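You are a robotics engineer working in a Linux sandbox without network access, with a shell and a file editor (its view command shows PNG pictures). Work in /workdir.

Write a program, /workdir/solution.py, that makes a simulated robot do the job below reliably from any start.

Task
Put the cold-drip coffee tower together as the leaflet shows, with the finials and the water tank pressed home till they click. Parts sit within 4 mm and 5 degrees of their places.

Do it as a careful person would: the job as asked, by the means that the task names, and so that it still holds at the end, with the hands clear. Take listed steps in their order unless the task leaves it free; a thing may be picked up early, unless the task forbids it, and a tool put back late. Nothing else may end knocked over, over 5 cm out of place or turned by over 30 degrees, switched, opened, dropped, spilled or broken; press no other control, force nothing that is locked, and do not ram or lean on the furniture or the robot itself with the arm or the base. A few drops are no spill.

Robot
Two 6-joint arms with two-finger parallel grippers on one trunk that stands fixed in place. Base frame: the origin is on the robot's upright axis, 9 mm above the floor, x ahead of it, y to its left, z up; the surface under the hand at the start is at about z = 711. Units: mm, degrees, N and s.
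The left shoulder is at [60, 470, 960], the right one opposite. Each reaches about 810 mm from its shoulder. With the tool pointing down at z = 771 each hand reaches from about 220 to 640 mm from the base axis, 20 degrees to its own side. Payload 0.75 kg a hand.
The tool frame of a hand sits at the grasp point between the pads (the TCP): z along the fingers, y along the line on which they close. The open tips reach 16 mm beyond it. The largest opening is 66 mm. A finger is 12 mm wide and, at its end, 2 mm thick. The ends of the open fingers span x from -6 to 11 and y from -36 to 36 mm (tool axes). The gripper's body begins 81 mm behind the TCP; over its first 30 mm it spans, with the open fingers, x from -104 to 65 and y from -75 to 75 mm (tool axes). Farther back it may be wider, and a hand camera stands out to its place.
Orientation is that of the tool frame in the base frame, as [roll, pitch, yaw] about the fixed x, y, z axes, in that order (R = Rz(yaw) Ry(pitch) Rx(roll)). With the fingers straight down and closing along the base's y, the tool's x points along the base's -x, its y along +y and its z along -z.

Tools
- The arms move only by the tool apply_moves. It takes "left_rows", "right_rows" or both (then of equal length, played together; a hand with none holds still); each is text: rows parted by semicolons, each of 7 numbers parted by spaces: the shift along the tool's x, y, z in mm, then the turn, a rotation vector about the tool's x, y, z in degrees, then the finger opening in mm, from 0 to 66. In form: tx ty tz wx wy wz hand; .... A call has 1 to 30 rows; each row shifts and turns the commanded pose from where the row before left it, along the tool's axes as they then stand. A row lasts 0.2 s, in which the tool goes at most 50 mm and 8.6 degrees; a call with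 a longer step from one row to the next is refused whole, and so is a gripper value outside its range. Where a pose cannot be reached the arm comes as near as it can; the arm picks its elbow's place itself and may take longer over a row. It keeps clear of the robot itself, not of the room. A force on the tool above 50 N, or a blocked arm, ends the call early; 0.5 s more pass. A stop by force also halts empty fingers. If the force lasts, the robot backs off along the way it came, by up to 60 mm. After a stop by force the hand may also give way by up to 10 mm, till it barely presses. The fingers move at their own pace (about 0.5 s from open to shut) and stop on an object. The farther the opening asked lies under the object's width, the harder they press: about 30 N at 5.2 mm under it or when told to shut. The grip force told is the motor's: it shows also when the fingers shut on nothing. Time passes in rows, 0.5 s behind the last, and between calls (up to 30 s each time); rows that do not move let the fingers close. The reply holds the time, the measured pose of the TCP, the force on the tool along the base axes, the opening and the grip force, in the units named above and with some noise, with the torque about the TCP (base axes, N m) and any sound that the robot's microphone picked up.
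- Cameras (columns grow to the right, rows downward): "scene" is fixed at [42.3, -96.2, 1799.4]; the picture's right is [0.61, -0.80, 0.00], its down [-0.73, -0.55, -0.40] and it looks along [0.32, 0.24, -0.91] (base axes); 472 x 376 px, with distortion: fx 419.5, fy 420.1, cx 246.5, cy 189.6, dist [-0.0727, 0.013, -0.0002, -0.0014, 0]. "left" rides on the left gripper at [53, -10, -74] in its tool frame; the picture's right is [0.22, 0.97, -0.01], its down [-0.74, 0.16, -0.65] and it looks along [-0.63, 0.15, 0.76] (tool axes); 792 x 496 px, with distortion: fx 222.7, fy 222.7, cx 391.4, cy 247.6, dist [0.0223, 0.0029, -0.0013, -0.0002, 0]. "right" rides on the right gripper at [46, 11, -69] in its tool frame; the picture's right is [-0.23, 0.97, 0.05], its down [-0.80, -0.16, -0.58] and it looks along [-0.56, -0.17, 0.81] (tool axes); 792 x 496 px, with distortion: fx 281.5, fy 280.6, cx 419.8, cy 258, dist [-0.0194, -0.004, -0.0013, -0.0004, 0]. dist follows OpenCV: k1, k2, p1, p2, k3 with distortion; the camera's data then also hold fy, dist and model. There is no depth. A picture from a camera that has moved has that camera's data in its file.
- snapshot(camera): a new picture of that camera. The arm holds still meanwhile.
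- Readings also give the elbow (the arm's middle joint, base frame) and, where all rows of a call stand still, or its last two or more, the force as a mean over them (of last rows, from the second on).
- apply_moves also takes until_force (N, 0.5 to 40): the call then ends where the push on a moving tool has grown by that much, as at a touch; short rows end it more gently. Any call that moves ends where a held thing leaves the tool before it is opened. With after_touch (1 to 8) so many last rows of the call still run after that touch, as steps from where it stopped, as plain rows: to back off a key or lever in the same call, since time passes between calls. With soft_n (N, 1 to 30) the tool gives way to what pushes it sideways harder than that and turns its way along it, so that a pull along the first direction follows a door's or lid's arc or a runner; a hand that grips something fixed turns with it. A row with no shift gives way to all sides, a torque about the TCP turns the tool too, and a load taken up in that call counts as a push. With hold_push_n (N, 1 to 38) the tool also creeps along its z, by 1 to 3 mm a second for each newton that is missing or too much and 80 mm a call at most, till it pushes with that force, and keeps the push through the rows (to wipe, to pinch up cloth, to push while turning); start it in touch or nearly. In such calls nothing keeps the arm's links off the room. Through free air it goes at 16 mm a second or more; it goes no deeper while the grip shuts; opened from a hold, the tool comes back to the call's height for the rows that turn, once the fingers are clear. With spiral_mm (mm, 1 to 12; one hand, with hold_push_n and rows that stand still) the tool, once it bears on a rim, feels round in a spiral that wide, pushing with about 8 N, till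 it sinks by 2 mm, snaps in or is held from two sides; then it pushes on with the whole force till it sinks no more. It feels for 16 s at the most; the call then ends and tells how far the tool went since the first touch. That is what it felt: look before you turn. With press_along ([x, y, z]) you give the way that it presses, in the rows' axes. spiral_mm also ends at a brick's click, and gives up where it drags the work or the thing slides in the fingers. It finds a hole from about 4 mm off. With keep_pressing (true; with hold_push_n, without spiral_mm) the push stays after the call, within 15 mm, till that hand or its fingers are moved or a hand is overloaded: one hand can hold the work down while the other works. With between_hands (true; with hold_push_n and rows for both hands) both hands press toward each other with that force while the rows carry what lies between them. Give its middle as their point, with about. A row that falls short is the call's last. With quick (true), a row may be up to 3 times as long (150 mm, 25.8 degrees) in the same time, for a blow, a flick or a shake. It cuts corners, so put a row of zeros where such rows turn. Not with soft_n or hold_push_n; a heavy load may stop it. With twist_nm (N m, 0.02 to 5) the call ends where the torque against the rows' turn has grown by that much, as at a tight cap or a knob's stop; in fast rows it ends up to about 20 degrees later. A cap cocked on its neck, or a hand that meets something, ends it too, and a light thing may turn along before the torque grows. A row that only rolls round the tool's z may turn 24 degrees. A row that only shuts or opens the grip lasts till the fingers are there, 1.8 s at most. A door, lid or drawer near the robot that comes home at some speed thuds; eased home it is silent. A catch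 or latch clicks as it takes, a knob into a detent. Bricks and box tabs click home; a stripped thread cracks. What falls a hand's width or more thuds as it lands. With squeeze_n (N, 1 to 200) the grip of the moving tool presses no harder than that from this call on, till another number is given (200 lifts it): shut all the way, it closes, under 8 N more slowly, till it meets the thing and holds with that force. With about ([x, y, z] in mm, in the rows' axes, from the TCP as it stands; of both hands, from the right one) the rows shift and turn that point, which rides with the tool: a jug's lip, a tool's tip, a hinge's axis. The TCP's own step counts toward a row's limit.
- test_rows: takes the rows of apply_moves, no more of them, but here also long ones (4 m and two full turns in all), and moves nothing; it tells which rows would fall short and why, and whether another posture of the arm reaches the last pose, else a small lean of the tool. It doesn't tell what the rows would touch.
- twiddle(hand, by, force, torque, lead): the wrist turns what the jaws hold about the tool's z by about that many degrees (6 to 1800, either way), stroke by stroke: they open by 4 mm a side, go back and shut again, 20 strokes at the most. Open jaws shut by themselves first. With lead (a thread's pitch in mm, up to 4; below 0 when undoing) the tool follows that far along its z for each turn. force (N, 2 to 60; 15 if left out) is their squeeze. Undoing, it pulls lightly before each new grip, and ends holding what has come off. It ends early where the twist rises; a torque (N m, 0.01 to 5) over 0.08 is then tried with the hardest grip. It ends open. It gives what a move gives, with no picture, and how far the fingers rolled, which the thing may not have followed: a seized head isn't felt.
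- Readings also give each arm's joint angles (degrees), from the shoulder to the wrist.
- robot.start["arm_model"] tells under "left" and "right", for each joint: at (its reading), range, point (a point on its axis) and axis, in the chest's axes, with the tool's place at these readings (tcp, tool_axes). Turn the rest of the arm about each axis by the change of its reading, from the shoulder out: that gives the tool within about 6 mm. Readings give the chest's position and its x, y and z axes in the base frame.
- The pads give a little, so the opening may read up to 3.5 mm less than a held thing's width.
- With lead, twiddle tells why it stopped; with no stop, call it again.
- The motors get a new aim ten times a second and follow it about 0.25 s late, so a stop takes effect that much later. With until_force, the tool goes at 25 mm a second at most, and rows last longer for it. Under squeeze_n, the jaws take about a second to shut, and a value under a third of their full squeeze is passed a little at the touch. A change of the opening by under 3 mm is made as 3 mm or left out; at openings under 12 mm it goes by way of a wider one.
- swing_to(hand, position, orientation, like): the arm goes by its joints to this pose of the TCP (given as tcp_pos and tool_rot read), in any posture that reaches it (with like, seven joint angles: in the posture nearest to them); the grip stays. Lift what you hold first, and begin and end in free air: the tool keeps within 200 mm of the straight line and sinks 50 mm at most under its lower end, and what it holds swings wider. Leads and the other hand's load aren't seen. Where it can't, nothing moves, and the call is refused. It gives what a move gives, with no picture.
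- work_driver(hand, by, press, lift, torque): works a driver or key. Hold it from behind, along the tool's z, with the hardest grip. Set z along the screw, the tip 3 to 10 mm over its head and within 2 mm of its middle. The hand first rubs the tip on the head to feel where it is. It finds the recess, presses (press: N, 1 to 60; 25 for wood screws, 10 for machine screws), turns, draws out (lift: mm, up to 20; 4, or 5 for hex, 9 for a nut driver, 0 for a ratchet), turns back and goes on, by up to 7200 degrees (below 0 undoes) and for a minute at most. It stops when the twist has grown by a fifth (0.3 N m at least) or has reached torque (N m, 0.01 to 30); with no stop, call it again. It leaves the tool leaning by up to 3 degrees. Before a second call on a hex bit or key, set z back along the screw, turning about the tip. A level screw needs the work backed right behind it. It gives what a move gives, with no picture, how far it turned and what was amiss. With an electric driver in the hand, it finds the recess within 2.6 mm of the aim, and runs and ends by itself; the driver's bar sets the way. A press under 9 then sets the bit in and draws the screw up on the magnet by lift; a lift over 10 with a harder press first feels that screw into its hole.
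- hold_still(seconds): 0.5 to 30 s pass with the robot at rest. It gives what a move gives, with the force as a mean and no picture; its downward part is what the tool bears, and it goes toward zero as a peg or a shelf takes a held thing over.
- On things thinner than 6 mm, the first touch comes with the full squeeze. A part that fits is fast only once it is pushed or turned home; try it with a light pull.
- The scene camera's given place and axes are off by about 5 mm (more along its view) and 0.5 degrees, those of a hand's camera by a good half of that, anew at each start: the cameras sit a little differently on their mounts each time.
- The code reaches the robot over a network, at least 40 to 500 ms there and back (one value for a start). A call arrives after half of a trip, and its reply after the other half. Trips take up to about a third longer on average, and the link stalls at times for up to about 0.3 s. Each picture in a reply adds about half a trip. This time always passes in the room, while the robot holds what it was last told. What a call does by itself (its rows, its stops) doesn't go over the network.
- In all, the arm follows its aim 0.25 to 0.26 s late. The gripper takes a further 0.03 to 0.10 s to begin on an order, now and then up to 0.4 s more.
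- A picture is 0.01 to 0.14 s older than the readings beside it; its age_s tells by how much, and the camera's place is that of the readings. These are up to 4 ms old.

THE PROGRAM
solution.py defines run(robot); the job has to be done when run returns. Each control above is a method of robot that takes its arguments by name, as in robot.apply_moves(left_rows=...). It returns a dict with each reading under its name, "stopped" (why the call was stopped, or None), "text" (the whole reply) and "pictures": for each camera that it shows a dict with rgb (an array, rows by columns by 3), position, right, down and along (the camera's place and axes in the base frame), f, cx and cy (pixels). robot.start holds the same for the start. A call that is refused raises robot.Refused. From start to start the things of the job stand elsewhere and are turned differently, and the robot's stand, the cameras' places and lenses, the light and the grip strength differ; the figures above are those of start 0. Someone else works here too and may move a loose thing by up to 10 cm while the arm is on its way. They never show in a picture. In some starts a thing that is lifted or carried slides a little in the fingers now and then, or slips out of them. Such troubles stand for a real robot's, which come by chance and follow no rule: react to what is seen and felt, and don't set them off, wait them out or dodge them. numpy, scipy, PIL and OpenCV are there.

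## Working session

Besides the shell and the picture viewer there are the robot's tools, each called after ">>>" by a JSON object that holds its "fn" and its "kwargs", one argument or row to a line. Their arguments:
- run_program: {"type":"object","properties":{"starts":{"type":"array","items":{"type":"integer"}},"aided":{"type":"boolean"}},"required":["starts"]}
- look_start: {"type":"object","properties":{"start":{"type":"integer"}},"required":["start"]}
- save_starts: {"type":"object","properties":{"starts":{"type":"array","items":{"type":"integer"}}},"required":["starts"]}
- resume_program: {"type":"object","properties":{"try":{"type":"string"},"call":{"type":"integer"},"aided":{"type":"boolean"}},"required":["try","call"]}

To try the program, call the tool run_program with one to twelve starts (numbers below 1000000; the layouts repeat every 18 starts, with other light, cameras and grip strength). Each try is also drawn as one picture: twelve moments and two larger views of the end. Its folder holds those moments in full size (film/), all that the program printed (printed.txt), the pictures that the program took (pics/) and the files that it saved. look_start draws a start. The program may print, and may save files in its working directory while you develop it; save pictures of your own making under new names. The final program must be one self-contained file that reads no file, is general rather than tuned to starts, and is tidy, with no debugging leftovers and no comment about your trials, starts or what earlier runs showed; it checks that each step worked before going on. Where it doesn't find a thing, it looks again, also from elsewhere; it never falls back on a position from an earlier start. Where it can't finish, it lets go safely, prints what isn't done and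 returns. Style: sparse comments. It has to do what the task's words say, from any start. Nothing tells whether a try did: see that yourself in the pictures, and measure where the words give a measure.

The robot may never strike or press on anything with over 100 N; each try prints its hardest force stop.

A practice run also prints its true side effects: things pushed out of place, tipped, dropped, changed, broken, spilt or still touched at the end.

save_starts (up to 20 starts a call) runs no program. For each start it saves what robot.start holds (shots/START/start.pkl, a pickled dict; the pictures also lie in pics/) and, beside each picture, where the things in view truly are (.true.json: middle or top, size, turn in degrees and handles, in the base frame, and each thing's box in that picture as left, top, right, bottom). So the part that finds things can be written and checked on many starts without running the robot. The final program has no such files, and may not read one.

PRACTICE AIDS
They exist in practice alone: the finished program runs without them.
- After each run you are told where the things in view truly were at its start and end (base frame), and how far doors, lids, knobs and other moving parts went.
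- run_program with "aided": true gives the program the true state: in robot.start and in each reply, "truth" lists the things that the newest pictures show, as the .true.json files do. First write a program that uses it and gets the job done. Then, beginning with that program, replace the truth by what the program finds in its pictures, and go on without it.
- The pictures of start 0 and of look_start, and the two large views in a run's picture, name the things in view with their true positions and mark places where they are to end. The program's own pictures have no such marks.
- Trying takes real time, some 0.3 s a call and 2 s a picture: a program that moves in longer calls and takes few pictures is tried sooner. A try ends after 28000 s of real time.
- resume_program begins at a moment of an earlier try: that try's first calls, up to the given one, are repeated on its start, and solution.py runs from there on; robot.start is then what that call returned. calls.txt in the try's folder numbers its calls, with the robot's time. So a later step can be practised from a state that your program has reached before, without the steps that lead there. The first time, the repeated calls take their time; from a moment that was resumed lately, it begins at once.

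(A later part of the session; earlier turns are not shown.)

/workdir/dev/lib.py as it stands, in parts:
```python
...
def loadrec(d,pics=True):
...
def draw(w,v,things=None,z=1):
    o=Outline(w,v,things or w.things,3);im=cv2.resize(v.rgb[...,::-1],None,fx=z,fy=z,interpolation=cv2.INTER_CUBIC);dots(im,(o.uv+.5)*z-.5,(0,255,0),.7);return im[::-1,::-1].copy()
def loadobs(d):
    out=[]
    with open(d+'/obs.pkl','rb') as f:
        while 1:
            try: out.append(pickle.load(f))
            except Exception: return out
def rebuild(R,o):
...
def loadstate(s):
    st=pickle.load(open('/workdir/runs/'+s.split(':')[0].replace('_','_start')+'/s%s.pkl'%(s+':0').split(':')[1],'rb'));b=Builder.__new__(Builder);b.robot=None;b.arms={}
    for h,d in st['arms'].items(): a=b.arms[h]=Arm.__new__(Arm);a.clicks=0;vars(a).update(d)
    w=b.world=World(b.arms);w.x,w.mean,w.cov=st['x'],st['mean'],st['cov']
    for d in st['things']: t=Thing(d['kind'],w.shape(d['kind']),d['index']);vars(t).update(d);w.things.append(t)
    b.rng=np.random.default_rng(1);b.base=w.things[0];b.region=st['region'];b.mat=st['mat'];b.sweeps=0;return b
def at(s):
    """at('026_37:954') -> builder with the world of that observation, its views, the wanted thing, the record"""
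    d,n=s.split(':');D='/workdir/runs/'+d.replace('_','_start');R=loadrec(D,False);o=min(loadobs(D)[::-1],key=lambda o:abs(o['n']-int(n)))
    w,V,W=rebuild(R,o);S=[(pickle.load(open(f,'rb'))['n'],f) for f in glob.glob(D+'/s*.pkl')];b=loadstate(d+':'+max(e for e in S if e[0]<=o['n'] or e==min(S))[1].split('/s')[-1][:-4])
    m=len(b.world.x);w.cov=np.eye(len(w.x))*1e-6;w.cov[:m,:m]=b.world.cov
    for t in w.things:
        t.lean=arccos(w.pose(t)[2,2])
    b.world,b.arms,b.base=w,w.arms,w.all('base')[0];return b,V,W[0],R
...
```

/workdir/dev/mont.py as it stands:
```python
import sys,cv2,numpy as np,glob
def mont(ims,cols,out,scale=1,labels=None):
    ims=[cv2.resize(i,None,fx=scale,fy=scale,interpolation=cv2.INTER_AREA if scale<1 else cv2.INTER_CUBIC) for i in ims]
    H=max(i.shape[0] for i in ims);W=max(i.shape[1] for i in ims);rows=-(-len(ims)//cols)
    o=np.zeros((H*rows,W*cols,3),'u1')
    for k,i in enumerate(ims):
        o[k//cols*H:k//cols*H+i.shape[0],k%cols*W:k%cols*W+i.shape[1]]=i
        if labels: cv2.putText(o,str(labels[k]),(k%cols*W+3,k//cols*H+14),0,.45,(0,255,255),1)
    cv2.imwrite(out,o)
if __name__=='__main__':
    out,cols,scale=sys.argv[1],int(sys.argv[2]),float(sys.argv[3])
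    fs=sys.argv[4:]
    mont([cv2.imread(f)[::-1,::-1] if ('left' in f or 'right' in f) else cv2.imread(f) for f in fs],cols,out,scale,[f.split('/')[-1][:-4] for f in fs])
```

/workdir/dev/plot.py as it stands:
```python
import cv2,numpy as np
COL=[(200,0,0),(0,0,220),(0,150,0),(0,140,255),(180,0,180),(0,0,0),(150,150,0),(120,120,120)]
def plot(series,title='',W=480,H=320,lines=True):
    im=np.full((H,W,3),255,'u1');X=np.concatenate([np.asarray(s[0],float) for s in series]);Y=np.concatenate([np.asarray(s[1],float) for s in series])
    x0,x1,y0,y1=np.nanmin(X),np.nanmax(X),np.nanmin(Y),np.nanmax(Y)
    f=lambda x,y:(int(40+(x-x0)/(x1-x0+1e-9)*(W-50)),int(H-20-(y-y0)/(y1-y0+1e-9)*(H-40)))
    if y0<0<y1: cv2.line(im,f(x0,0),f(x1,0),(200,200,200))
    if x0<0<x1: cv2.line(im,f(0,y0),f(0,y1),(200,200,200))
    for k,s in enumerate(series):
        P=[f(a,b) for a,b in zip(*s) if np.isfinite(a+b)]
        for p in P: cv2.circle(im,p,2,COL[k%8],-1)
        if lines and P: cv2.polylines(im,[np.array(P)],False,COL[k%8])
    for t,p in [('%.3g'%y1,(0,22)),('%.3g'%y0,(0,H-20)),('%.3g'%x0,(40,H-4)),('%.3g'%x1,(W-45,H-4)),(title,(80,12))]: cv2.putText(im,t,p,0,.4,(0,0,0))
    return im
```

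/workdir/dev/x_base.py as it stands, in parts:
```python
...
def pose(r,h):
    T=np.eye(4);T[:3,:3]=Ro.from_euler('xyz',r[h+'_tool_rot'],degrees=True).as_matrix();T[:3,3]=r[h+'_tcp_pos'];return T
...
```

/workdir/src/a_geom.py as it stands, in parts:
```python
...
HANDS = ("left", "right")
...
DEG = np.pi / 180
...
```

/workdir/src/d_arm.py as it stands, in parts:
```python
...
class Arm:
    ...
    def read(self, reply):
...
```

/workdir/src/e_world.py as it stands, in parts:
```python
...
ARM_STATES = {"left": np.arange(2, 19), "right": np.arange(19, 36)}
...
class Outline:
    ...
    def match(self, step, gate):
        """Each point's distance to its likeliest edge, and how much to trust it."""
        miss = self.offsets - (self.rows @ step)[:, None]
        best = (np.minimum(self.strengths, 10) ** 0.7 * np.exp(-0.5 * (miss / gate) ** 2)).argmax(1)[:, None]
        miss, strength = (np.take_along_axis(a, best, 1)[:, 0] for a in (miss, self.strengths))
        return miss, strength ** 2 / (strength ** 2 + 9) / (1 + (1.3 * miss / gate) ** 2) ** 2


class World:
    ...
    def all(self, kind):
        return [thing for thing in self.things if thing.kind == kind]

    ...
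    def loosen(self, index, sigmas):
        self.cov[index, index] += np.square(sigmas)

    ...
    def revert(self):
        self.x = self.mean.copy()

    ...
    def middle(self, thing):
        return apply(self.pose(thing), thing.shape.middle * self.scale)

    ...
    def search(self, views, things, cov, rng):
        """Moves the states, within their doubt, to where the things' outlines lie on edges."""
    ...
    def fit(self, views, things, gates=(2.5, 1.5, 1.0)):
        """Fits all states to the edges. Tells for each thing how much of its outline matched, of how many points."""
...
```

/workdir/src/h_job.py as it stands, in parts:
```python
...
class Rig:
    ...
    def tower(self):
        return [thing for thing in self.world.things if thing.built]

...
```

View /workdir/v/a.png

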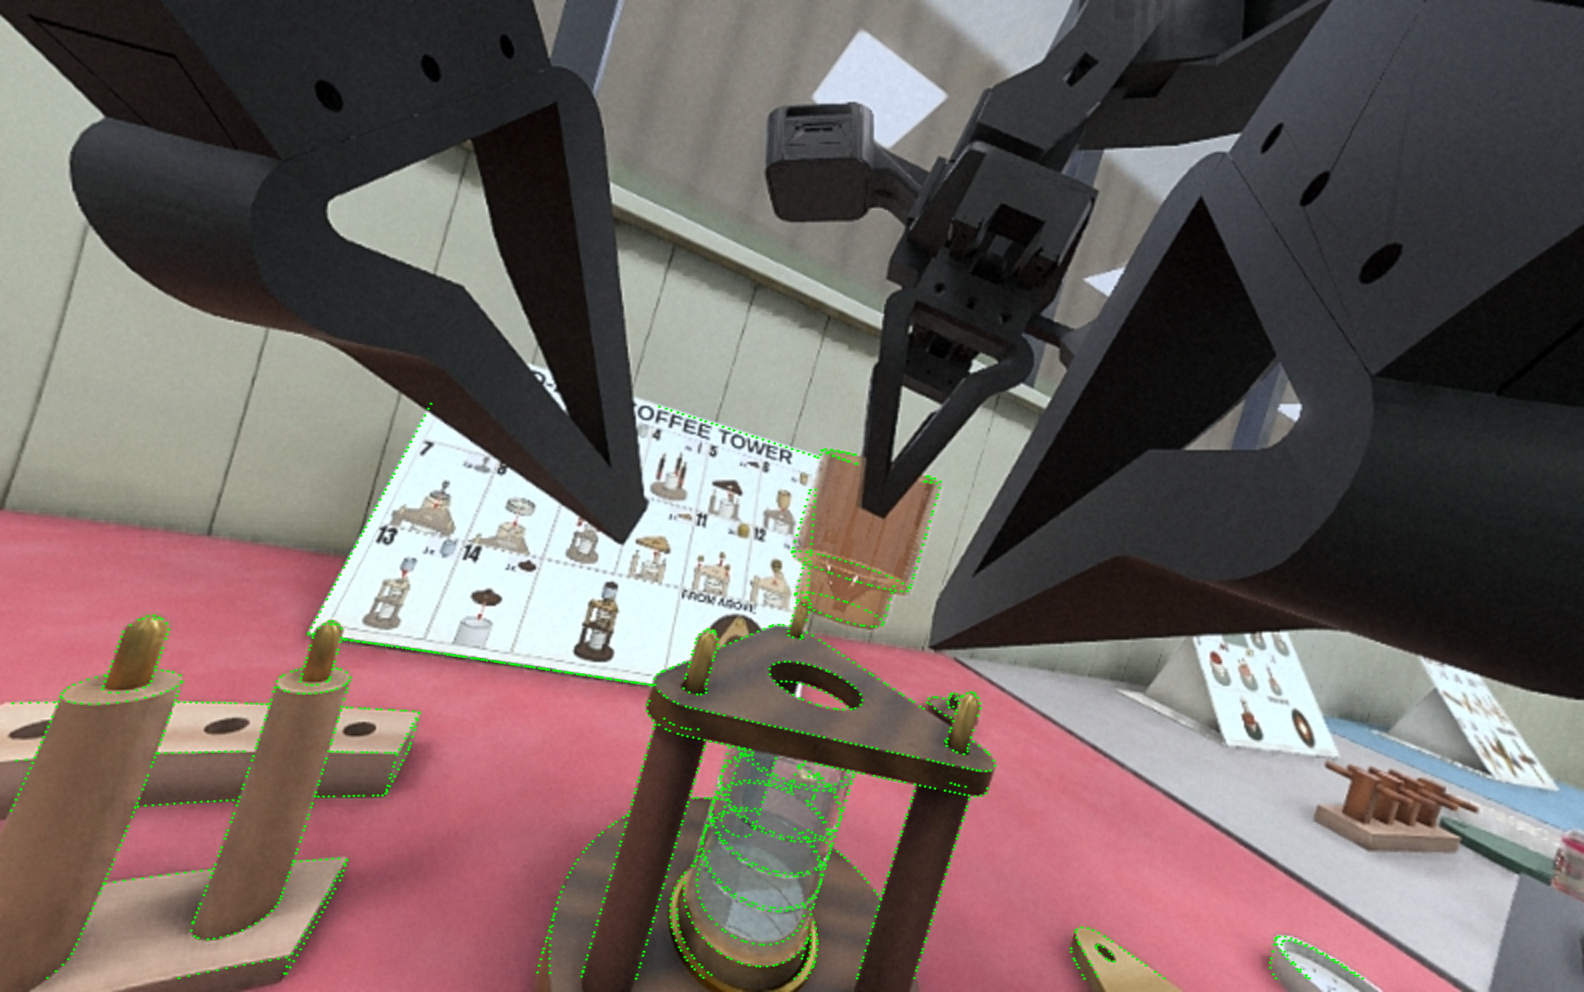

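```bash
cd /workdir/dev; export OMP_NUM_THREADS=1 OPENBLAS_NUM_THREADS=1; cat > /tmp/t.py <<'E'
exec(open('/workdir/dev/lib.py').read())
d=sys.argv[1]
D='/workdir/runs/046_start'+d
R=loadrec(D,False);O=loadobs(D)
b=loadstate('046_'+d+':0')
last=None
for o in O:
    if not o['tower'] or o['prior'] is None or o['n']==last or (d=='164' and o['n']>365): continue
    last=o['n']
    w,V,W=rebuild(R,o);t=W[0]
    b.world,b.arms,b.base=w,w.arms,w.all('base')[0]
    T=[x for x in b.tower() if x is not t]
    out=[]
    for k in (0,3,6):
        w.mean,w.cov=o['prior'][0].copy(),o['prior'][1].copy();w.revert()
        for s in HANDS: w.loosen(ARM_STATES[s][:9], np.array([0.06 * DEG] * 6 + [0.5] * 3)*k)
        q=b.match(V,T,[],w.cov);q2=b.match(V,[t],T,w.posterior)
        out.append('%.2f %.2f %s'%(q,q2,(w.middle(t)-w.pose(b.base)[:3,3]).round(1)))
        if k==0 and q>0.95: break
    print(o['n'],t.kind,' | '.join(out),flush=True)
E
(python3 /tmp/t.py 164 > /tmp/o164.txt 2>&1 &  python3 /tmp/t.py 172 > /tmp/o172.txt 2>&1; wait); cat /tmp/o164.txt /tmp/o172.txt
```

```text
100 coaster 1.02 1.13 [-0.3 -0.2 66.5]
103 coaster 1.04 1.22 [-0.6 -0.6 37.7]
110 coaster 1.00 1.28 [ 0.7 -0.3 27.4]
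116 coaster 1.05 1.32 [ 0.9  0.2 27.2]
138 beaker 0.97 0.76 [  0.7  -0.5 103.2]
141 beaker 0.92 0.81 [-0.1  0.1 79.7] | 0.93 0.76 [ 0.   0.1 79.7] | 0.93 0.83 [-0.   0.2 79.9]
146 beaker 0.93 0.84 [ 0.6  0.6 72. ] | 0.93 0.82 [ 0.4  0.5 72. ] | 0.93 0.81 [ 0.6  0.5 72.2]
151 beaker 0.98 0.84 [ 0.3  0.3 71.1]
173 long post 1.01 0.87 [ 56.5 -26.7 154.2]
176 long post 1.01 0.66 [ 57.9 -26.2 107.8]
180 long post 1.05 1.19 [ 57.5 -26.2  84.7]
185 long post 0.98 1.15 [ 57.3 -26.4  84. ]
208 long post 0.80 1.05 [-51.2 -36.6 133.5] | 0.80 1.05 [-51.2 -36.6 133.5] | 0.81 1.06 [-51.1 -36.8 133.4]
211 long post 0.78 0.97 [-49.8 -36.4 107.5] | 0.80 0.96 [-49.7 -36.5 107.5] | 0.80 0.95 [-49.8 -36.4 107.6]
221 long post 0.77 1.15 [-51.1 -36.9  84.5] | 0.81 1.18 [-51.1 -37.   84.7] | 0.82 1.18 [-51.  -37.   84.7]
226 long post 0.80 1.17 [-51.3 -36.8  84.4] | 0.84 1.23 [-51.2 -36.9  84.6] | 0.85 1.23 [-51.2 -36.9  84.6]
249 long post 1.06 1.07 [ -6.1  63.6 195.1]
252 long post 1.02 0.89 [ -7.1  62.6 107.3]
263 long post 1.07 0.90 [-5.8 62.9 84.1]
268 long post 1.05 0.97 [-5.8 62.7 84.1]
277 beaker 1.03 0.87 [ 0.6  0.6 70.2]
296 filter shelf 0.98 1.00 [ -0.5  -0.2 201.1]
299 filter shelf 1.01 1.04 [ -0.2   0.4 175.5]
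313 filter shelf 0.86 0.93 [ -0.6   0.3 134. ] | 0.88 0.96 [ -0.6   0.2 133.9] | 0.87 0.96 [ -0.6   0.2 134. ]
318 filter shelf 0.83 1.12 [ -0.5   0.5 134.1] | 0.84 1.12 [ -0.5   0.5 134.2] | 0.83 1.13 [ -0.5   0.4 134.2]
344 cup 0.78 0.44 [ -0.7   0.3 207.1] | 0.79 0.43 [ -0.8   0.2 207.2] | 0.79 0.43 [ -0.5   0.3 207.2]
354 cup 0.81 0.43 [ -0.7   0.2 207.2] | 0.81 0.44 [ -0.9   0.3 207.1] | 0.81 0.45 [ -0.7   0.5 207.2]
364 cup 0.82 0.39 [ -0.7   0.3 207.2] | 0.82 0.39 [ -0.8   0.3 207.1] | 0.80 0.42 [ -0.5   0.5 207.2]
97 coaster 1.03 1.27 [ 0.7 -0.3 63.7]
100 coaster 0.97 1.12 [-0.5 -0.2 38. ]
106 coaster 0.97 1.52 [-0.2  0.5 27.2]
111 coaster 1.02 1.39 [ 0.2 -0.2 25.6]
133 beaker 1.00 0.92 [  0.6  -0.3 102.5]
136 beaker 0.96 0.85 [ 0.1 -0.7 76.4]
142 beaker 0.96 0.68 [-0.9  1.  67.2]
145 beaker 0.97 0.85 [ 1.  -0.2 74.8]
150 beaker 0.94 0.82 [ 0.4  2.  68.1] | 0.98 0.85 [ 0.3  2.2 68.8] | 0.97 0.86 [ 0.3  2.2 68.8]
153 beaker 0.96 0.76 [-0.9 -1.3 76.3]
159 beaker 0.94 0.82 [ 0.7  1.7 67.8] | 0.97 0.86 [ 0.8  1.8 68.3] | 0.97 0.87 [ 0.9  1.8 68.4]
162 beaker 0.95 0.80 [ 0.1  0.  74.1]
167 beaker 0.96 0.74 [ 1.1 -1.2 68.2]
170 beaker 0.95 0.80 [-0.6 -0.1 75.8]
176 beaker 0.96 0.72 [-0.3  0.8 67.9]
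181 beaker 0.97 0.85 [-0.5  1.1 68.3]
199 long post 0.92 1.18 [ 57.2 -17.9 130.4] | 0.91 1.19 [ 57.  -17.8 130.4] | 0.93 1.20 [ 56.7 -17.4 130.4]
202 long post 0.82 1.02 [ 54.9 -19.6 103.6] | 0.86 1.03 [ 54.9 -19.4 103.9] | 0.87 1.04 [ 54.9 -19.4 103.9]
213 long post 0.78 1.02 [ 57.2 -17.1  80.3] | 0.78 1.03 [ 57.3 -17.1  80.6] | 0.76 1.03 [ 57.2 -17.   80.6]
218 long post 0.89 1.18 [ 57.6 -18.2  80.3] | 0.91 1.16 [ 57.6 -18.1  80.5] | 0.88 1.17 [ 57.6 -18.   80.6]
240 long post 0.80 1.00 [-42.7 -38.8 188.7] | 0.79 0.99 [-42.7 -38.3 189.4] | 0.79 1.00 [-42.6 -38.3 189.4]
243 long post 0.79 0.98 [-44.5 -39.2 103.6] | 0.79 0.92 [-44.5 -39.2 103.6] | 0.80 0.97 [-44.3 -39.1 103.9]
254 long post 0.76 1.08 [-44.8 -40.8  80.5] | 0.78 1.07 [-44.8 -40.8  80.4] | 0.78 1.08 [-44.7 -40.8  80.4]
259 long post 0.77 1.17 [-44.6 -40.8  80.6] | 0.77 1.18 [-44.8 -40.7  80.6] | 0.78 1.19 [-44.8 -40.7  80.6]
279 long post 0.94 0.99 [-12.3  58.9 189.8] | 0.94 0.98 [-12.3  58.8 189.8] | 0.94 0.99 [-12.3  59.  189.8]
282 long post 0.90 0.92 [-12.3  58.4 103.7] | 0.92 0.96 [-12.4  58.4 103.7] | 0.92 0.93 [-12.4  58.4 103.7]
291 long post 0.89 0.93 [-12.9  58.4 102.3] | 0.89 0.88 [-12.9  58.3 102. ] | 0.89 0.91 [-13.   58.3 102. ]
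299 long post 0.90 0.95 [-11.9  59.3 102.1] | 0.91 0.95 [-12.   59.2 101.9] | 0.90 0.93 [-11.9  59.2 102.3]
307 long post 0.88 0.97 [-13.8  58.3 101.9] | 0.88 0.98 [-13.8  58.4 101.6] | 0.90 0.99 [-13.8  58.4 101.6]
314 long post 0.90 0.93 [-12.2  57.9 102.5] | 0.90 0.91 [-12.2  58.  102.4] | 0.90 0.92 [-12.2  58.  102.4]
324 long post 0.91 0.97 [-12.5  58.   80.9] | 0.91 0.98 [-12.7  57.9  80.8] | 0.92 0.94 [-13.   57.7  80.8]
329 long post 0.88 0.92 [-12.3  58.7  80.9] | 0.88 0.92 [-12.4  58.6  80.8] | 0.89 0.92 [-12.4  58.5  80.7]
335 beaker 0.95 0.74 [-0.4  0.4 68.2] | 0.96 0.74 [-0.3  0.3 68.1] | 0.95 0.76 [ 0.1  0.2 68.1]
356 filter shelf 0.92 1.07 [  1.1  -2.7 194.4] | 0.91 1.08 [  1.2  -2.7 194.4] | 0.91 1.08 [  1.1  -2.6 194.5]
359 filter shelf 0.89 1.06 [ -1.4  -0.1 167.4] | 0.90 1.07 [ -1.4  -0.1 167.5] | 0.90 1.06 [ -1.5   0.6 167. ]
376 filter shelf 0.94 1.05 [ -0.2   0.3 128.7] | 0.93 1.02 [ -0.2   0.1 128.8] | 0.93 1.02 [ -0.2   0.1 128.9]
381 filter shelf 0.91 1.11 [ -0.1   0.1 128.1] | 0.92 1.09 [ -0.1   0.2 128. ] | 0.93 1.09 [ -0.2   0.2 128.1]
405 cup 0.86 1.06 [  0.   -0.2 199.6] | 0.87 1.05 [ -0.   -0.1 199.7] | 0.87 1.05 [  0.   -0.1 199.7]
408 cup 0.86 1.07 [ -0.7  -0.  172.9] | 0.86 1.03 [ -0.7   0.  172.9] | 0.86 1.04 [ -0.7   0.  172.9]
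419 cup 0.88 1.21 [  0.4  -0.3 147.3] | 0.88 1.18 [  0.5  -0.2 147.3] | 0.88 1.18 [  0.5  -0.2 147.3]
424 cup 0.85 1.47 [  0.8  -0.5 147.2] | 0.86 1.45 [  0.8  -0.5 147.2] | 0.85 1.46 [  0.8  -0.5 147.2]
444 sieve 0.91 0.97 [  0.3  -0.5 233.2] | 0.91 0.99 [  0.3  -0.6 233.2] | 0.90 0.99 [  0.4  -0.6 233.3]
447 sieve 0.93 1.04 [  0.5  -1.3 207. ] | 0.94 1.05 [  0.6  -1.4 206.9] | 0.93 1.04 [  0.6  -1.5 206.9]
461 sieve 0.93 0.97 [  0.4  -0.3 157.9] | 0.94 0.99 [  0.4  -0.3 158. ] | 0.95 0.98 [  0.4  -0.3 158. ]
466 sieve 1.01 0.98 [  0.2  -1.2 157.5]
488 spreader 1.03 1.25 [  0.9  -0.6 221.9]
491 spreader 0.99 1.20 [  0.6  -0.1 195.9]
500 spreader 1.01 1.16 [  0.2  -0.9 182. ]
505 spreader 1.00 1.25 [  0.3  -1.1 181.6]
525 short post 1.12 0.92 [ 56.6 -17.6 280.7]
528 short post 1.16 0.90 [ 57.4 -19.9 216. ]
540 short post 1.13 1.00 [ 56.8 -18.  185.7]
545 short post 1.12 1.11 [ 57.2 -18.5 185.9]
566 short post 1.07 0.99 [-44.7 -36.8 282.4]
569 short post 1.07 0.92 [-44.7 -40.1 216.8]
582 short post 1.04 0.85 [-44.8 -39.9 186.3]
587 short post 1.06 1.02 [-44.7 -40.2 186.5]
608 short post 0.97 1.01 [-12.7  59.7 280.5]
611 short post 0.98 0.97 [-11.8  59.1 216.8]
624 short post 0.99 0.85 [-12.3  59.8 186.7]
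629 short post 0.94 0.96 [-11.6  59.2 186.1] | 0.95 1.02 [-11.6  59.1 186.5] | 0.94 1.02 [-11.6  59.1 186.6]
652 valve shelf 0.94 1.18 [ -0.2   0.7 279.1] | 0.95 1.15 [ -0.3   0.7 279.1] | 0.93 0.85 [ -1.4   0.1 269.1]
655 valve shelf 0.95 1.20 [ -0.2  -0.5 253.2] | 0.94 1.21 [ -0.1  -0.3 253.3] | 0.94 1.21 [ -0.1  -0.3 253.3]
667 valve shelf 0.97 1.28 [  0.   -0.3 223. ]
672 valve shelf 0.97 1.35 [  0.2  -0.3 222.7]
695 finial 1.06 1.03 [-12.2  59.1 281.6]
698 finial 1.09 0.88 [-13.4  59.9 256. ]
719 finial 1.04 1.10 [-11.8  59.2 236.6]
741 finial 1.10 0.74 [ 57.8 -19.3 282.8]
744 finial 1.07 0.77 [ 56.9 -19.8 256.3]
765 finial 0.98 1.10 [ 57.4 -18.8 236. ]
788 finial 1.07 1.23 [-43.5 -40.3 282.6]
791 finial 1.04 0.97 [-44.9 -39.9 255.3]
806 finial 1.04 1.32 [-44.7 -40.  236.8]
828 valve 1.05 1.08 [  0.8   0.3 284.5]
831 valve 1.10 0.94 [ -0.8   0.8 258.5]
845 valve 0.87 1.13 [  0.8   0.6 225.9] | 0.88 1.08 [  0.7   0.8 225.9] | 0.87 1.06 [  0.7   0.8 225.9]
850 valve 0.94 1.15 [  0.8   0.8 225.6] | 0.97 1.14 [  0.8   1.  225.6] | 0.97 1.13 [  0.8   1.1 225.6]
874 tank 1.17 1.03 [  1.    0.1 320.7]
877 tank 1.11 0.89 [  1.6   0.7 298. ]
901 tank 1.08 1.09 [  1.4   0.2 277.4]
921 lid 1.10 0.64 [  1.3  -0.3 368.2]
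924 lid 0.96 0.61 [ -0.3  -0.5 340.3]
932 lid 0.92 0.59 [  0.4  -0.4 328.1] | 0.92 0.64 [  0.6  -0.6 328.1] | 0.90 0.64 [  0.7  -1.  328.1]
937 lid 1.03 0.86 [  0.6  -0.5 326.9]
```

```bash
cd /workdir/dev; export OMP_NUM_THREADS=1 OPENBLAS_NUM_THREADS=1; cat > /tmp/t.py <<'E'
exec(open('/workdir/dev/lib.py').read())
log=print
b,V,t,R=at('046_164:344')
O=loadobs('/workdir/runs/046_start164')
o=[o for o in O if o['n']==344][0]
w=b.world;T=b.tower()
t.anchor=o['things'][o['wanted'][0]][2]
U=np.array([1,1,1,DEG,DEG,DEG])
ims=[]
for name,vs,th in (('right',V[1:],[t]),('left',V[:1],[t]),('both',V,[t]),('right+T',V[1:],[t]+T),('left+T',V[:1],[t]+T),('both+T',V,[t]+T)):
    w.mean,w.cov=o['prior'][0].copy(),o['prior'][1].copy();w.revert()
    for v in V: v.slack=np.zeros(6)
    f=w.fit(vs,th)
    print(name,[(x.kind,round(float(a),2),int(c)) for x,(a,c) in f.items()],(w.x-w.mean)[t.index]/U,w.scale)
    if 'right' in name or name=='both+T': ims.append(draw(w,V[1],th,3)[380:1400,800:1750])
cv2.imwrite('/workdir/v/a.png',cv2.resize(np.hstack(ims),None,fx=.66,fy=.66,interpolation=cv2.INTER_AREA))
E
python3 /tmp/t.py
```

```text
right [('cup', 0.39, 452)] [ 0.46  0.33 -0.36 -0.16  0.21  0.07] 1.0084883585054563
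left [('cup', 0.29, 126)] [-1.79 -0.43 -0.22  0.44 -1.19 -0.08] 1.0084708000620481
both [('cup', 0.39, 577)] [ 0.29  0.32 -0.26 -0.21  0.09  0.07] 1.0083971647826895
right+T [('cup', 0.39, 445), ('base', 0.65, 36), ('filter shelf', 0.46, 259), ('coaster', 0.01, 1), ('long post', 0.42, 19), ('long post', 0.69, 11), ('long post', 0.0, 0), ('beaker', 0.11, 220)] [ 0.46  0.37 -0.36 -0.17  0.22  0.07] 1.0084972206962783
left+T [('cup', 0.3, 125), ('base', 0.66, 99), ('filter shelf', 0.79, 183), ('coaster', 0.73, 30), ('long post', 0.43, 40), ('long post', 0.58, 89), ('long post', 0.8, 70), ('beaker', 0.23, 330)] [-0.95 -0.2  -0.66  0.19 -0.46 -0.04] 1.0084548608913209
both+T [('cup', 0.22, 562), ('base', 0.66, 136), ('filter shelf', 0.58, 441), ('coaster', 0.61, 35), ('long post', 0.44, 58), ('long post', 0.6, 99), ('long post', 0.76, 71), ('beaker', 0.17, 562)] [-0.41 -0.36 -0.92  0.48 -0.67 -0.06] 1.008467189402095
```

View /workdir/v/a.png

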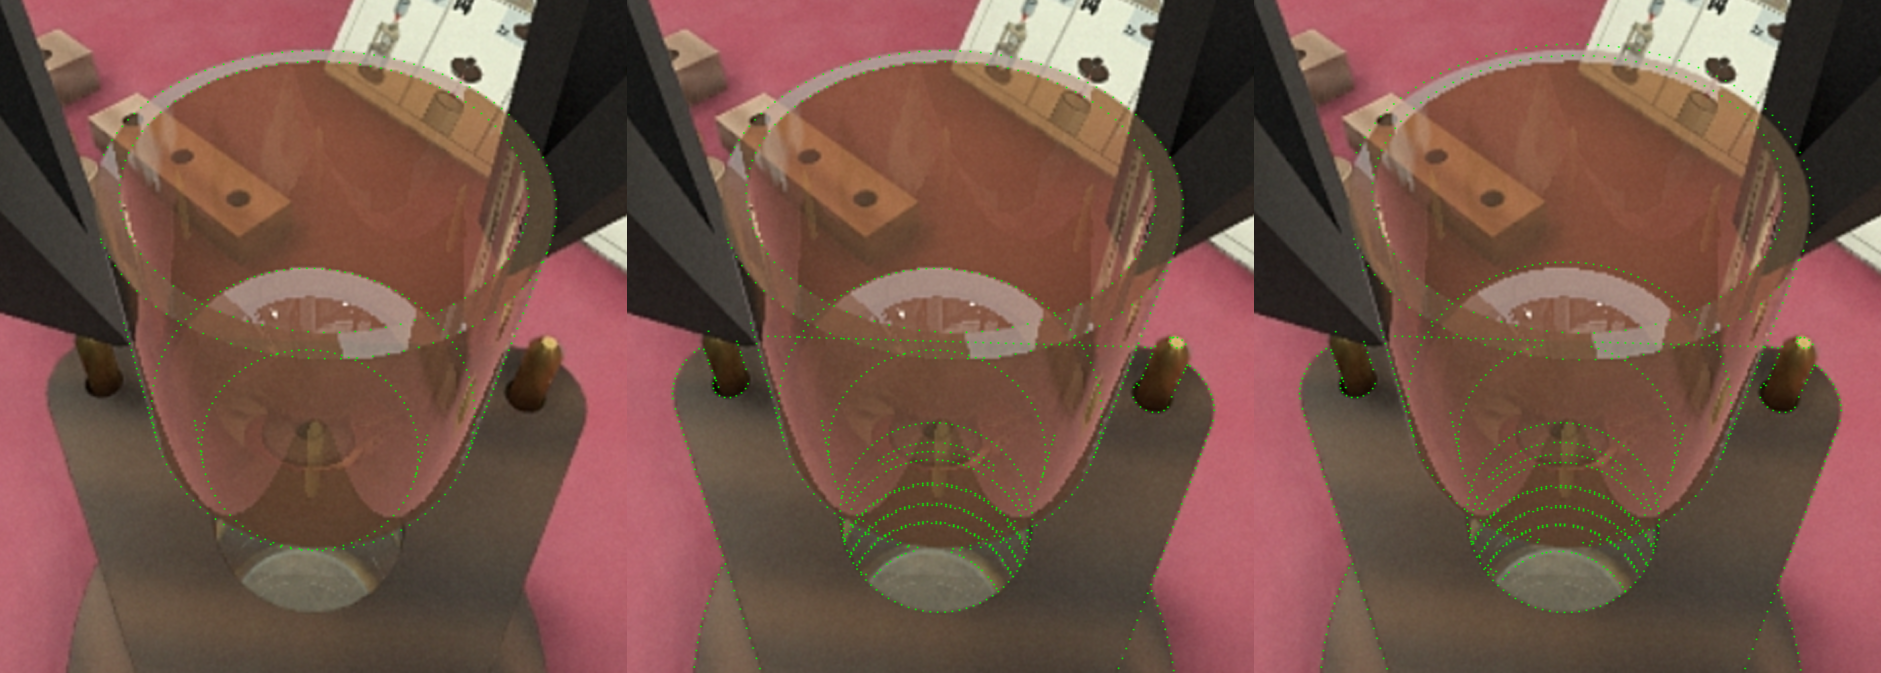

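```bash
cd /workdir/runs; for f in 03[1-9]*/log.txt 04*/log.txt; do n=$(grep -c refound $f); b=$(grep -c "tower [0-9.]* BAD" $f); [ $n -gt 0 -o $b -gt 0 ] && echo $f $n $b; done; grep -B6 -A1 refound 03[1-9]*/log.txt 04[0-5]*/log.txt | cut -c1-140 | head -90
```

```text
031_start70/log.txt 0 4
031_start71/log.txt 1 0
031_start72/log.txt 0 1
031_start76/log.txt 1 4
031_start78/log.txt 0 8
031_start83/log.txt 0 1
032_start81/log.txt 0 1
032_start86/log.txt 0 1
032_start88/log.txt 0 1
032_start90/log.txt 0 1
032_start96/log.txt 0 1
033_start101/log.txt 0 1
033_start103/log.txt 1 0
033_start87/log.txt 0 1
033_start91/log.txt 0 1
033_start94/log.txt 0 1
035_start112/log.txt 0 5
037_start112/log.txt 0 1
037_start117/log.txt 0 1
037_start119/log.txt 0 1
037_start123/log.txt 0 1
037_start124/log.txt 0 1
037_start125/log.txt 0 1
037_start126/log.txt 0 1
038_start126/log.txt 0 1
039_start112/log.txt 0 2
039_start118/log.txt 0 2
039_start123/log.txt 0 4
039_start124/log.txt 0 3
040_start112/log.txt 0 2
040_start118/log.txt 0 2
045_start147/log.txt 0 1
045_start154/log.txt 0 1
045_start155/log.txt 0 1
045_start158/log.txt 0 15
046_start158/log.txt 0 1
046_start162/log.txt 0 1
046_start163/log.txt 0 1
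046_start164/log.txt 14 42
046_start166/log.txt 0 1
031_start71/log.txt-154/206       inch [ 0.5  0.2 -3.2] step 2.8 owed 0.6 [-0.1 -0.5  0.8] 
031_start71/log.txt-155/207       inch [-0.1 -1.2  1.2] step 2.2 owed -1.8 [-1.1  1.6  1.2] 
031_start71/log.txt-156/208   grip 17.4 of 18.9 [-0.5 -1.3 -1.1  0.2 -0.2  0.2]
031_start71/log.txt-157/211     glide [-0.1 -1.  -1.3 -0.1 -0.1  0. ] [-0.8  0.1 -3.5] 
031_start71/log.txt-157/211   WIDTH 6.2
031_start71/log.txt-157/211   LOST long post [485.8  98.2 844.7] left
031_start71/log.txt:161/211   refound [19.3 -0.2 25.4  0.2  1.8  0.2]
031_start71/log.txt-161/211   obs long post 1.08 tower 1.00 
--
031_start76/log.txt-987/1319   obs lid 0.49 tower 0.92 BAD
031_start76/log.txt-987/1319     searched 0.45 0.44
031_start76/log.txt-987/1319   obs lid 0.45 tower 0.92 BAD
031_start76/log.txt-987/1319     searched 0.46 0.43
031_start76/log.txt-987/1319   obs lid 0.46 tower 0.92 BAD
031_start76/log.txt-987/1319   LOST lid [ 398.7  111.2 1086.4] right
031_start76/log.txt:991/1319   refound [ 0.8  0.  -0.5 -0.1  0.6 -0.2]
031_start76/log.txt-991/1319     searched 0.57 0.67
--
033_start103/log.txt-251/320       inch [-0.5  0.3 -7.4] step 2.5 owed 3.7 [ 4.1 -8.4 -0.7] 
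033_start103/log.txt-252/321       inch [-0.6  0.3 -3.2] step 2.5 owed 0.9 [ 2.3 -4.   9.8] 
033_start103/log.txt-253/322   at 7 [-1.   1.3 15.4 -0.4 -0.4  0.2]
033_start103/log.txt-254/324     glide [-0.5  1.  -1.4  0.5 -0.1  0.1] [ 0.1  1.5 -3.3] 
033_start103/log.txt-254/324   TROUBLE there is no room to put the long post down
033_start103/log.txt-254/324   LOST long post [ 335.6 -116.8  864.9] left
033_start103/log.txt:259/324   refound [ 2.8 -0.  15.2 -0.1 -2.  -0.3]
033_start103/log.txt-259/324   obs long post 1.14 tower 1.00 
```

```bash
cd /workdir/runs; cat 03[1-9]*/log.txt 04*/log.txt | grep "obs " | awk '$0 !~ /tower 1.00/' | python3 -c "
import sys,re,collections,numpy as np
d=collections.defaultdict(list)
for l in sys.stdin:
    m=re.search(r'obs ([a-z ]+) ([0-9.]+) tower ([0-9.]+)',l)
    if m: d[m[1]].append(float(m[2]));d['T'].append(float(m[3]))
for k,v in d.items(): print(k,len(v),np.percentile(v,[0,.5,1,2,5,25,50]).round(2))
"
```

```text
coaster 301 [0.73 0.79 0.85 0.86 0.89 1.01 1.16]
T 5078 [0.53 0.65 0.68 0.72 0.77 0.89 0.96]
beaker 490 [0.55 0.56 0.59 0.61 0.64 0.74 0.83]
long post 915 [0.66 0.69 0.71 0.77 0.85 0.97 1.04]
filter shelf 292 [0.81 0.92 0.94 0.95 0.98 1.05 1.09]
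cup 326 [0.36 0.37 0.38 0.4  0.41 0.89 1.04]
sieve 277 [0.68 0.75 0.77 0.8  0.82 0.89 0.94]
spreader 267 [0.13 0.69 0.74 0.78 0.8  0.95 1.06]
short post 743 [0.78 0.8  0.82 0.86 0.89 0.99 1.05]
valve shelf 252 [0.85 0.87 0.88 0.9  0.93 1.05 1.12]
finial 573 [0.5  0.55 0.56 0.63 0.7  0.87 1.  ]
valve 240 [0.8  0.81 0.83 0.85 0.87 0.97 1.06]
tank 179 [0.6  0.69 0.72 0.72 0.77 0.88 0.98]
lid 223 [0.45 0.46 0.5  0.56 0.59 0.67 0.74]
```

```bash
cd /workdir/runs; for d in 046_*; do echo $d $(ls $d | tr '\n' ' ' | cut -c1-100) ; tail -2 $d/log.txt 2>/dev/null| cut -c1-150; done; free -m; df -h /workdir /tmp; ps aux --sort=-%cpu | head -5; diff -r /workdir/src /workdir/dev/src_046 && echo same
```

```text
046_start158 calls.txt film film.png log.txt obs.pkl pics printed.txt rec.pkl s0.pkl s1.pkl s10.pkl s11.pkl s12.p
1003/1274   obs lid 0.83 tower 1.02 
1003/1274   end [ 0.1  0.3 -1.4  0.4 -0.  -0. ]
046_start162 log.txt obs.pkl pics printed.txt rec.pkl s0.pkl s1.pkl s10.pkl s11.pkl s12.pkl s13.pkl s14.pkl s15.p
989/1450   seen at [ 0.8  0.5  0.2  0.4 -0.1 -0. ]
991/1456     glide [-0.6 -0.4 -1.4 -0.2 -0.2 -0.4] [-0.6  0.2 -2.2] 
046_start163 log.txt obs.pkl pics printed.txt rec.pkl s0.pkl s1.pkl s10.pkl s11.pkl s12.pkl s13.pkl s14.pkl s15.p
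922/1269       press [ 0.2 -1.1 -1.8 -0.3 -0.  -0.1] [-1.3 -4.1 23.5] 8.1  
923/1270       press [-1.   0.6 -2.2  0.3  0.3 -0. ] [ 3.   1.7 33.9] 8.2 snap 
046_start164 calls.txt film film.png log.txt obs.pkl pics printed.txt rec.pkl s0.pkl s1.pkl s2.pkl s3.pkl s4.pkl
492/820     glide [ 1.5  0.1  1.  -0.  -0.4 -0.2] [-0.3 -0.1 -2.8] 
494/823     glide [ 0.4  0.1 -0.6  0.   0.   0. ] [ 0.4 -0.2 -2.4] 
046_start165 calls.txt film film.png log.txt obs.pkl pics printed.txt rec.pkl s0.pkl s1.pkl s10.pkl s11.pkl s12.p
908/1402   obs lid 0.95 tower 0.93 
908/1402   end [ 0.6  0.5 -1.4  0.4  0.  -0. ]
046_start166 log.txt obs.pkl pics printed.txt rec.pkl s0.pkl s1.pkl s10.pkl s11.pkl s12.pkl s13.pkl s14.pkl s2.pk
865/1436       press [-0.9  1.1 -0.8  0.1  0.1  0.1] [-1.2  0.8 21.9] 8.5  
866/1437       press [-0.3  0.1 -1.6  0.3  0.2  0.1] [-3.5  5.4 25.9] 8.5 snap 
046_start167 log.txt obs.pkl pics printed.txt rec.pkl s0.pkl s1.pkl s10.pkl s11.pkl s12.pkl s13.pkl s14.pkl s15.p
988/1369       press [-0.5  0.8 -1.2 -0.1 -0.1 -0.1] [-2.3  0.4 23.5] 60.1 snap 
989/1371       eased [-0.9  0.8 -1.2 -0.1  0.  -0.1] [-1.5  0.1  6.5] 0
046_start168 calls.txt film film.png log.txt obs.pkl pics printed.txt rec.pkl s0.pkl s1.pkl s10.pkl s11.pkl s12.p
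1008/1348   obs lid 0.66 tower 0.73 
1008/1348   end [ 0.8  0.8 -1.8  0.2 -0.  -0. ]
046_start170 calls.txt film film.png log.txt obs.pkl pics printed.txt rec.pkl s0.pkl s1.pkl s10.pkl s11.pkl s12.p
958/1297   obs lid 0.92 tower 1.03 
958/1297   end [-0.3 -0.3 -1.1 -0.1  0.4  0. ]
046_start171 log.txt obs.pkl pics printed.txt rec.pkl s0.pkl s1.pkl s10.pkl s11.pkl s12.pkl s13.pkl s14.pkl s15.p
919/1287       press [-0.1  0.4 -0.7 -0.2  0.1 -0.1] [ 2.1  0.1 14.3] 54.1  
920/1289       press [-0.3  0.6 -0.8 -0.   0.1  0. ] [ 3.  -2.2 17.2] 54.1  
046_start172 calls.txt film film.png log.txt obs.pkl pics printed.txt rec.pkl s0.pkl s1.pkl s10.pkl s11.pkl s12.p
937/1318   obs lid 0.86 tower 1.02 
937/1318   end [-0.6 -0.6 -1.1  0.2  0.1 -0. ]
               total        used        free      shared  buff/cache   available
Mem:            3983         291        3747          13         137        3691
Swap:              0           0           0
Filesystem      Size  Used Avail Use% Mounted on
/dev/vda        252G  8.1G   74G  10% /
/dev/vda        252G  8.1G   74G  10% /
USER       PID %CPU %MEM    VSZ   RSS TTY      STAT START   TIME COMMAND
root         1  1.4  0.3  64860 12868 ?        S<Ll 18:38   0:43 /process_api --firecracker-init --addr 0.0.0.0:2024 --max-ws-buffer-size 32768 --block-local-connections --log-vsock-port 5002 --control-vsock-port 5001 --listen-vsock-port 2024 --tcp-readiness-only --auth-required
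root       408  0.9  0.0      0     0 ?        I    18:38   0:27 [kdamond.0]
root        15  0.0  0.0      0     0 ?        R    18:38   0:01 [rcu_preempt]
same
```

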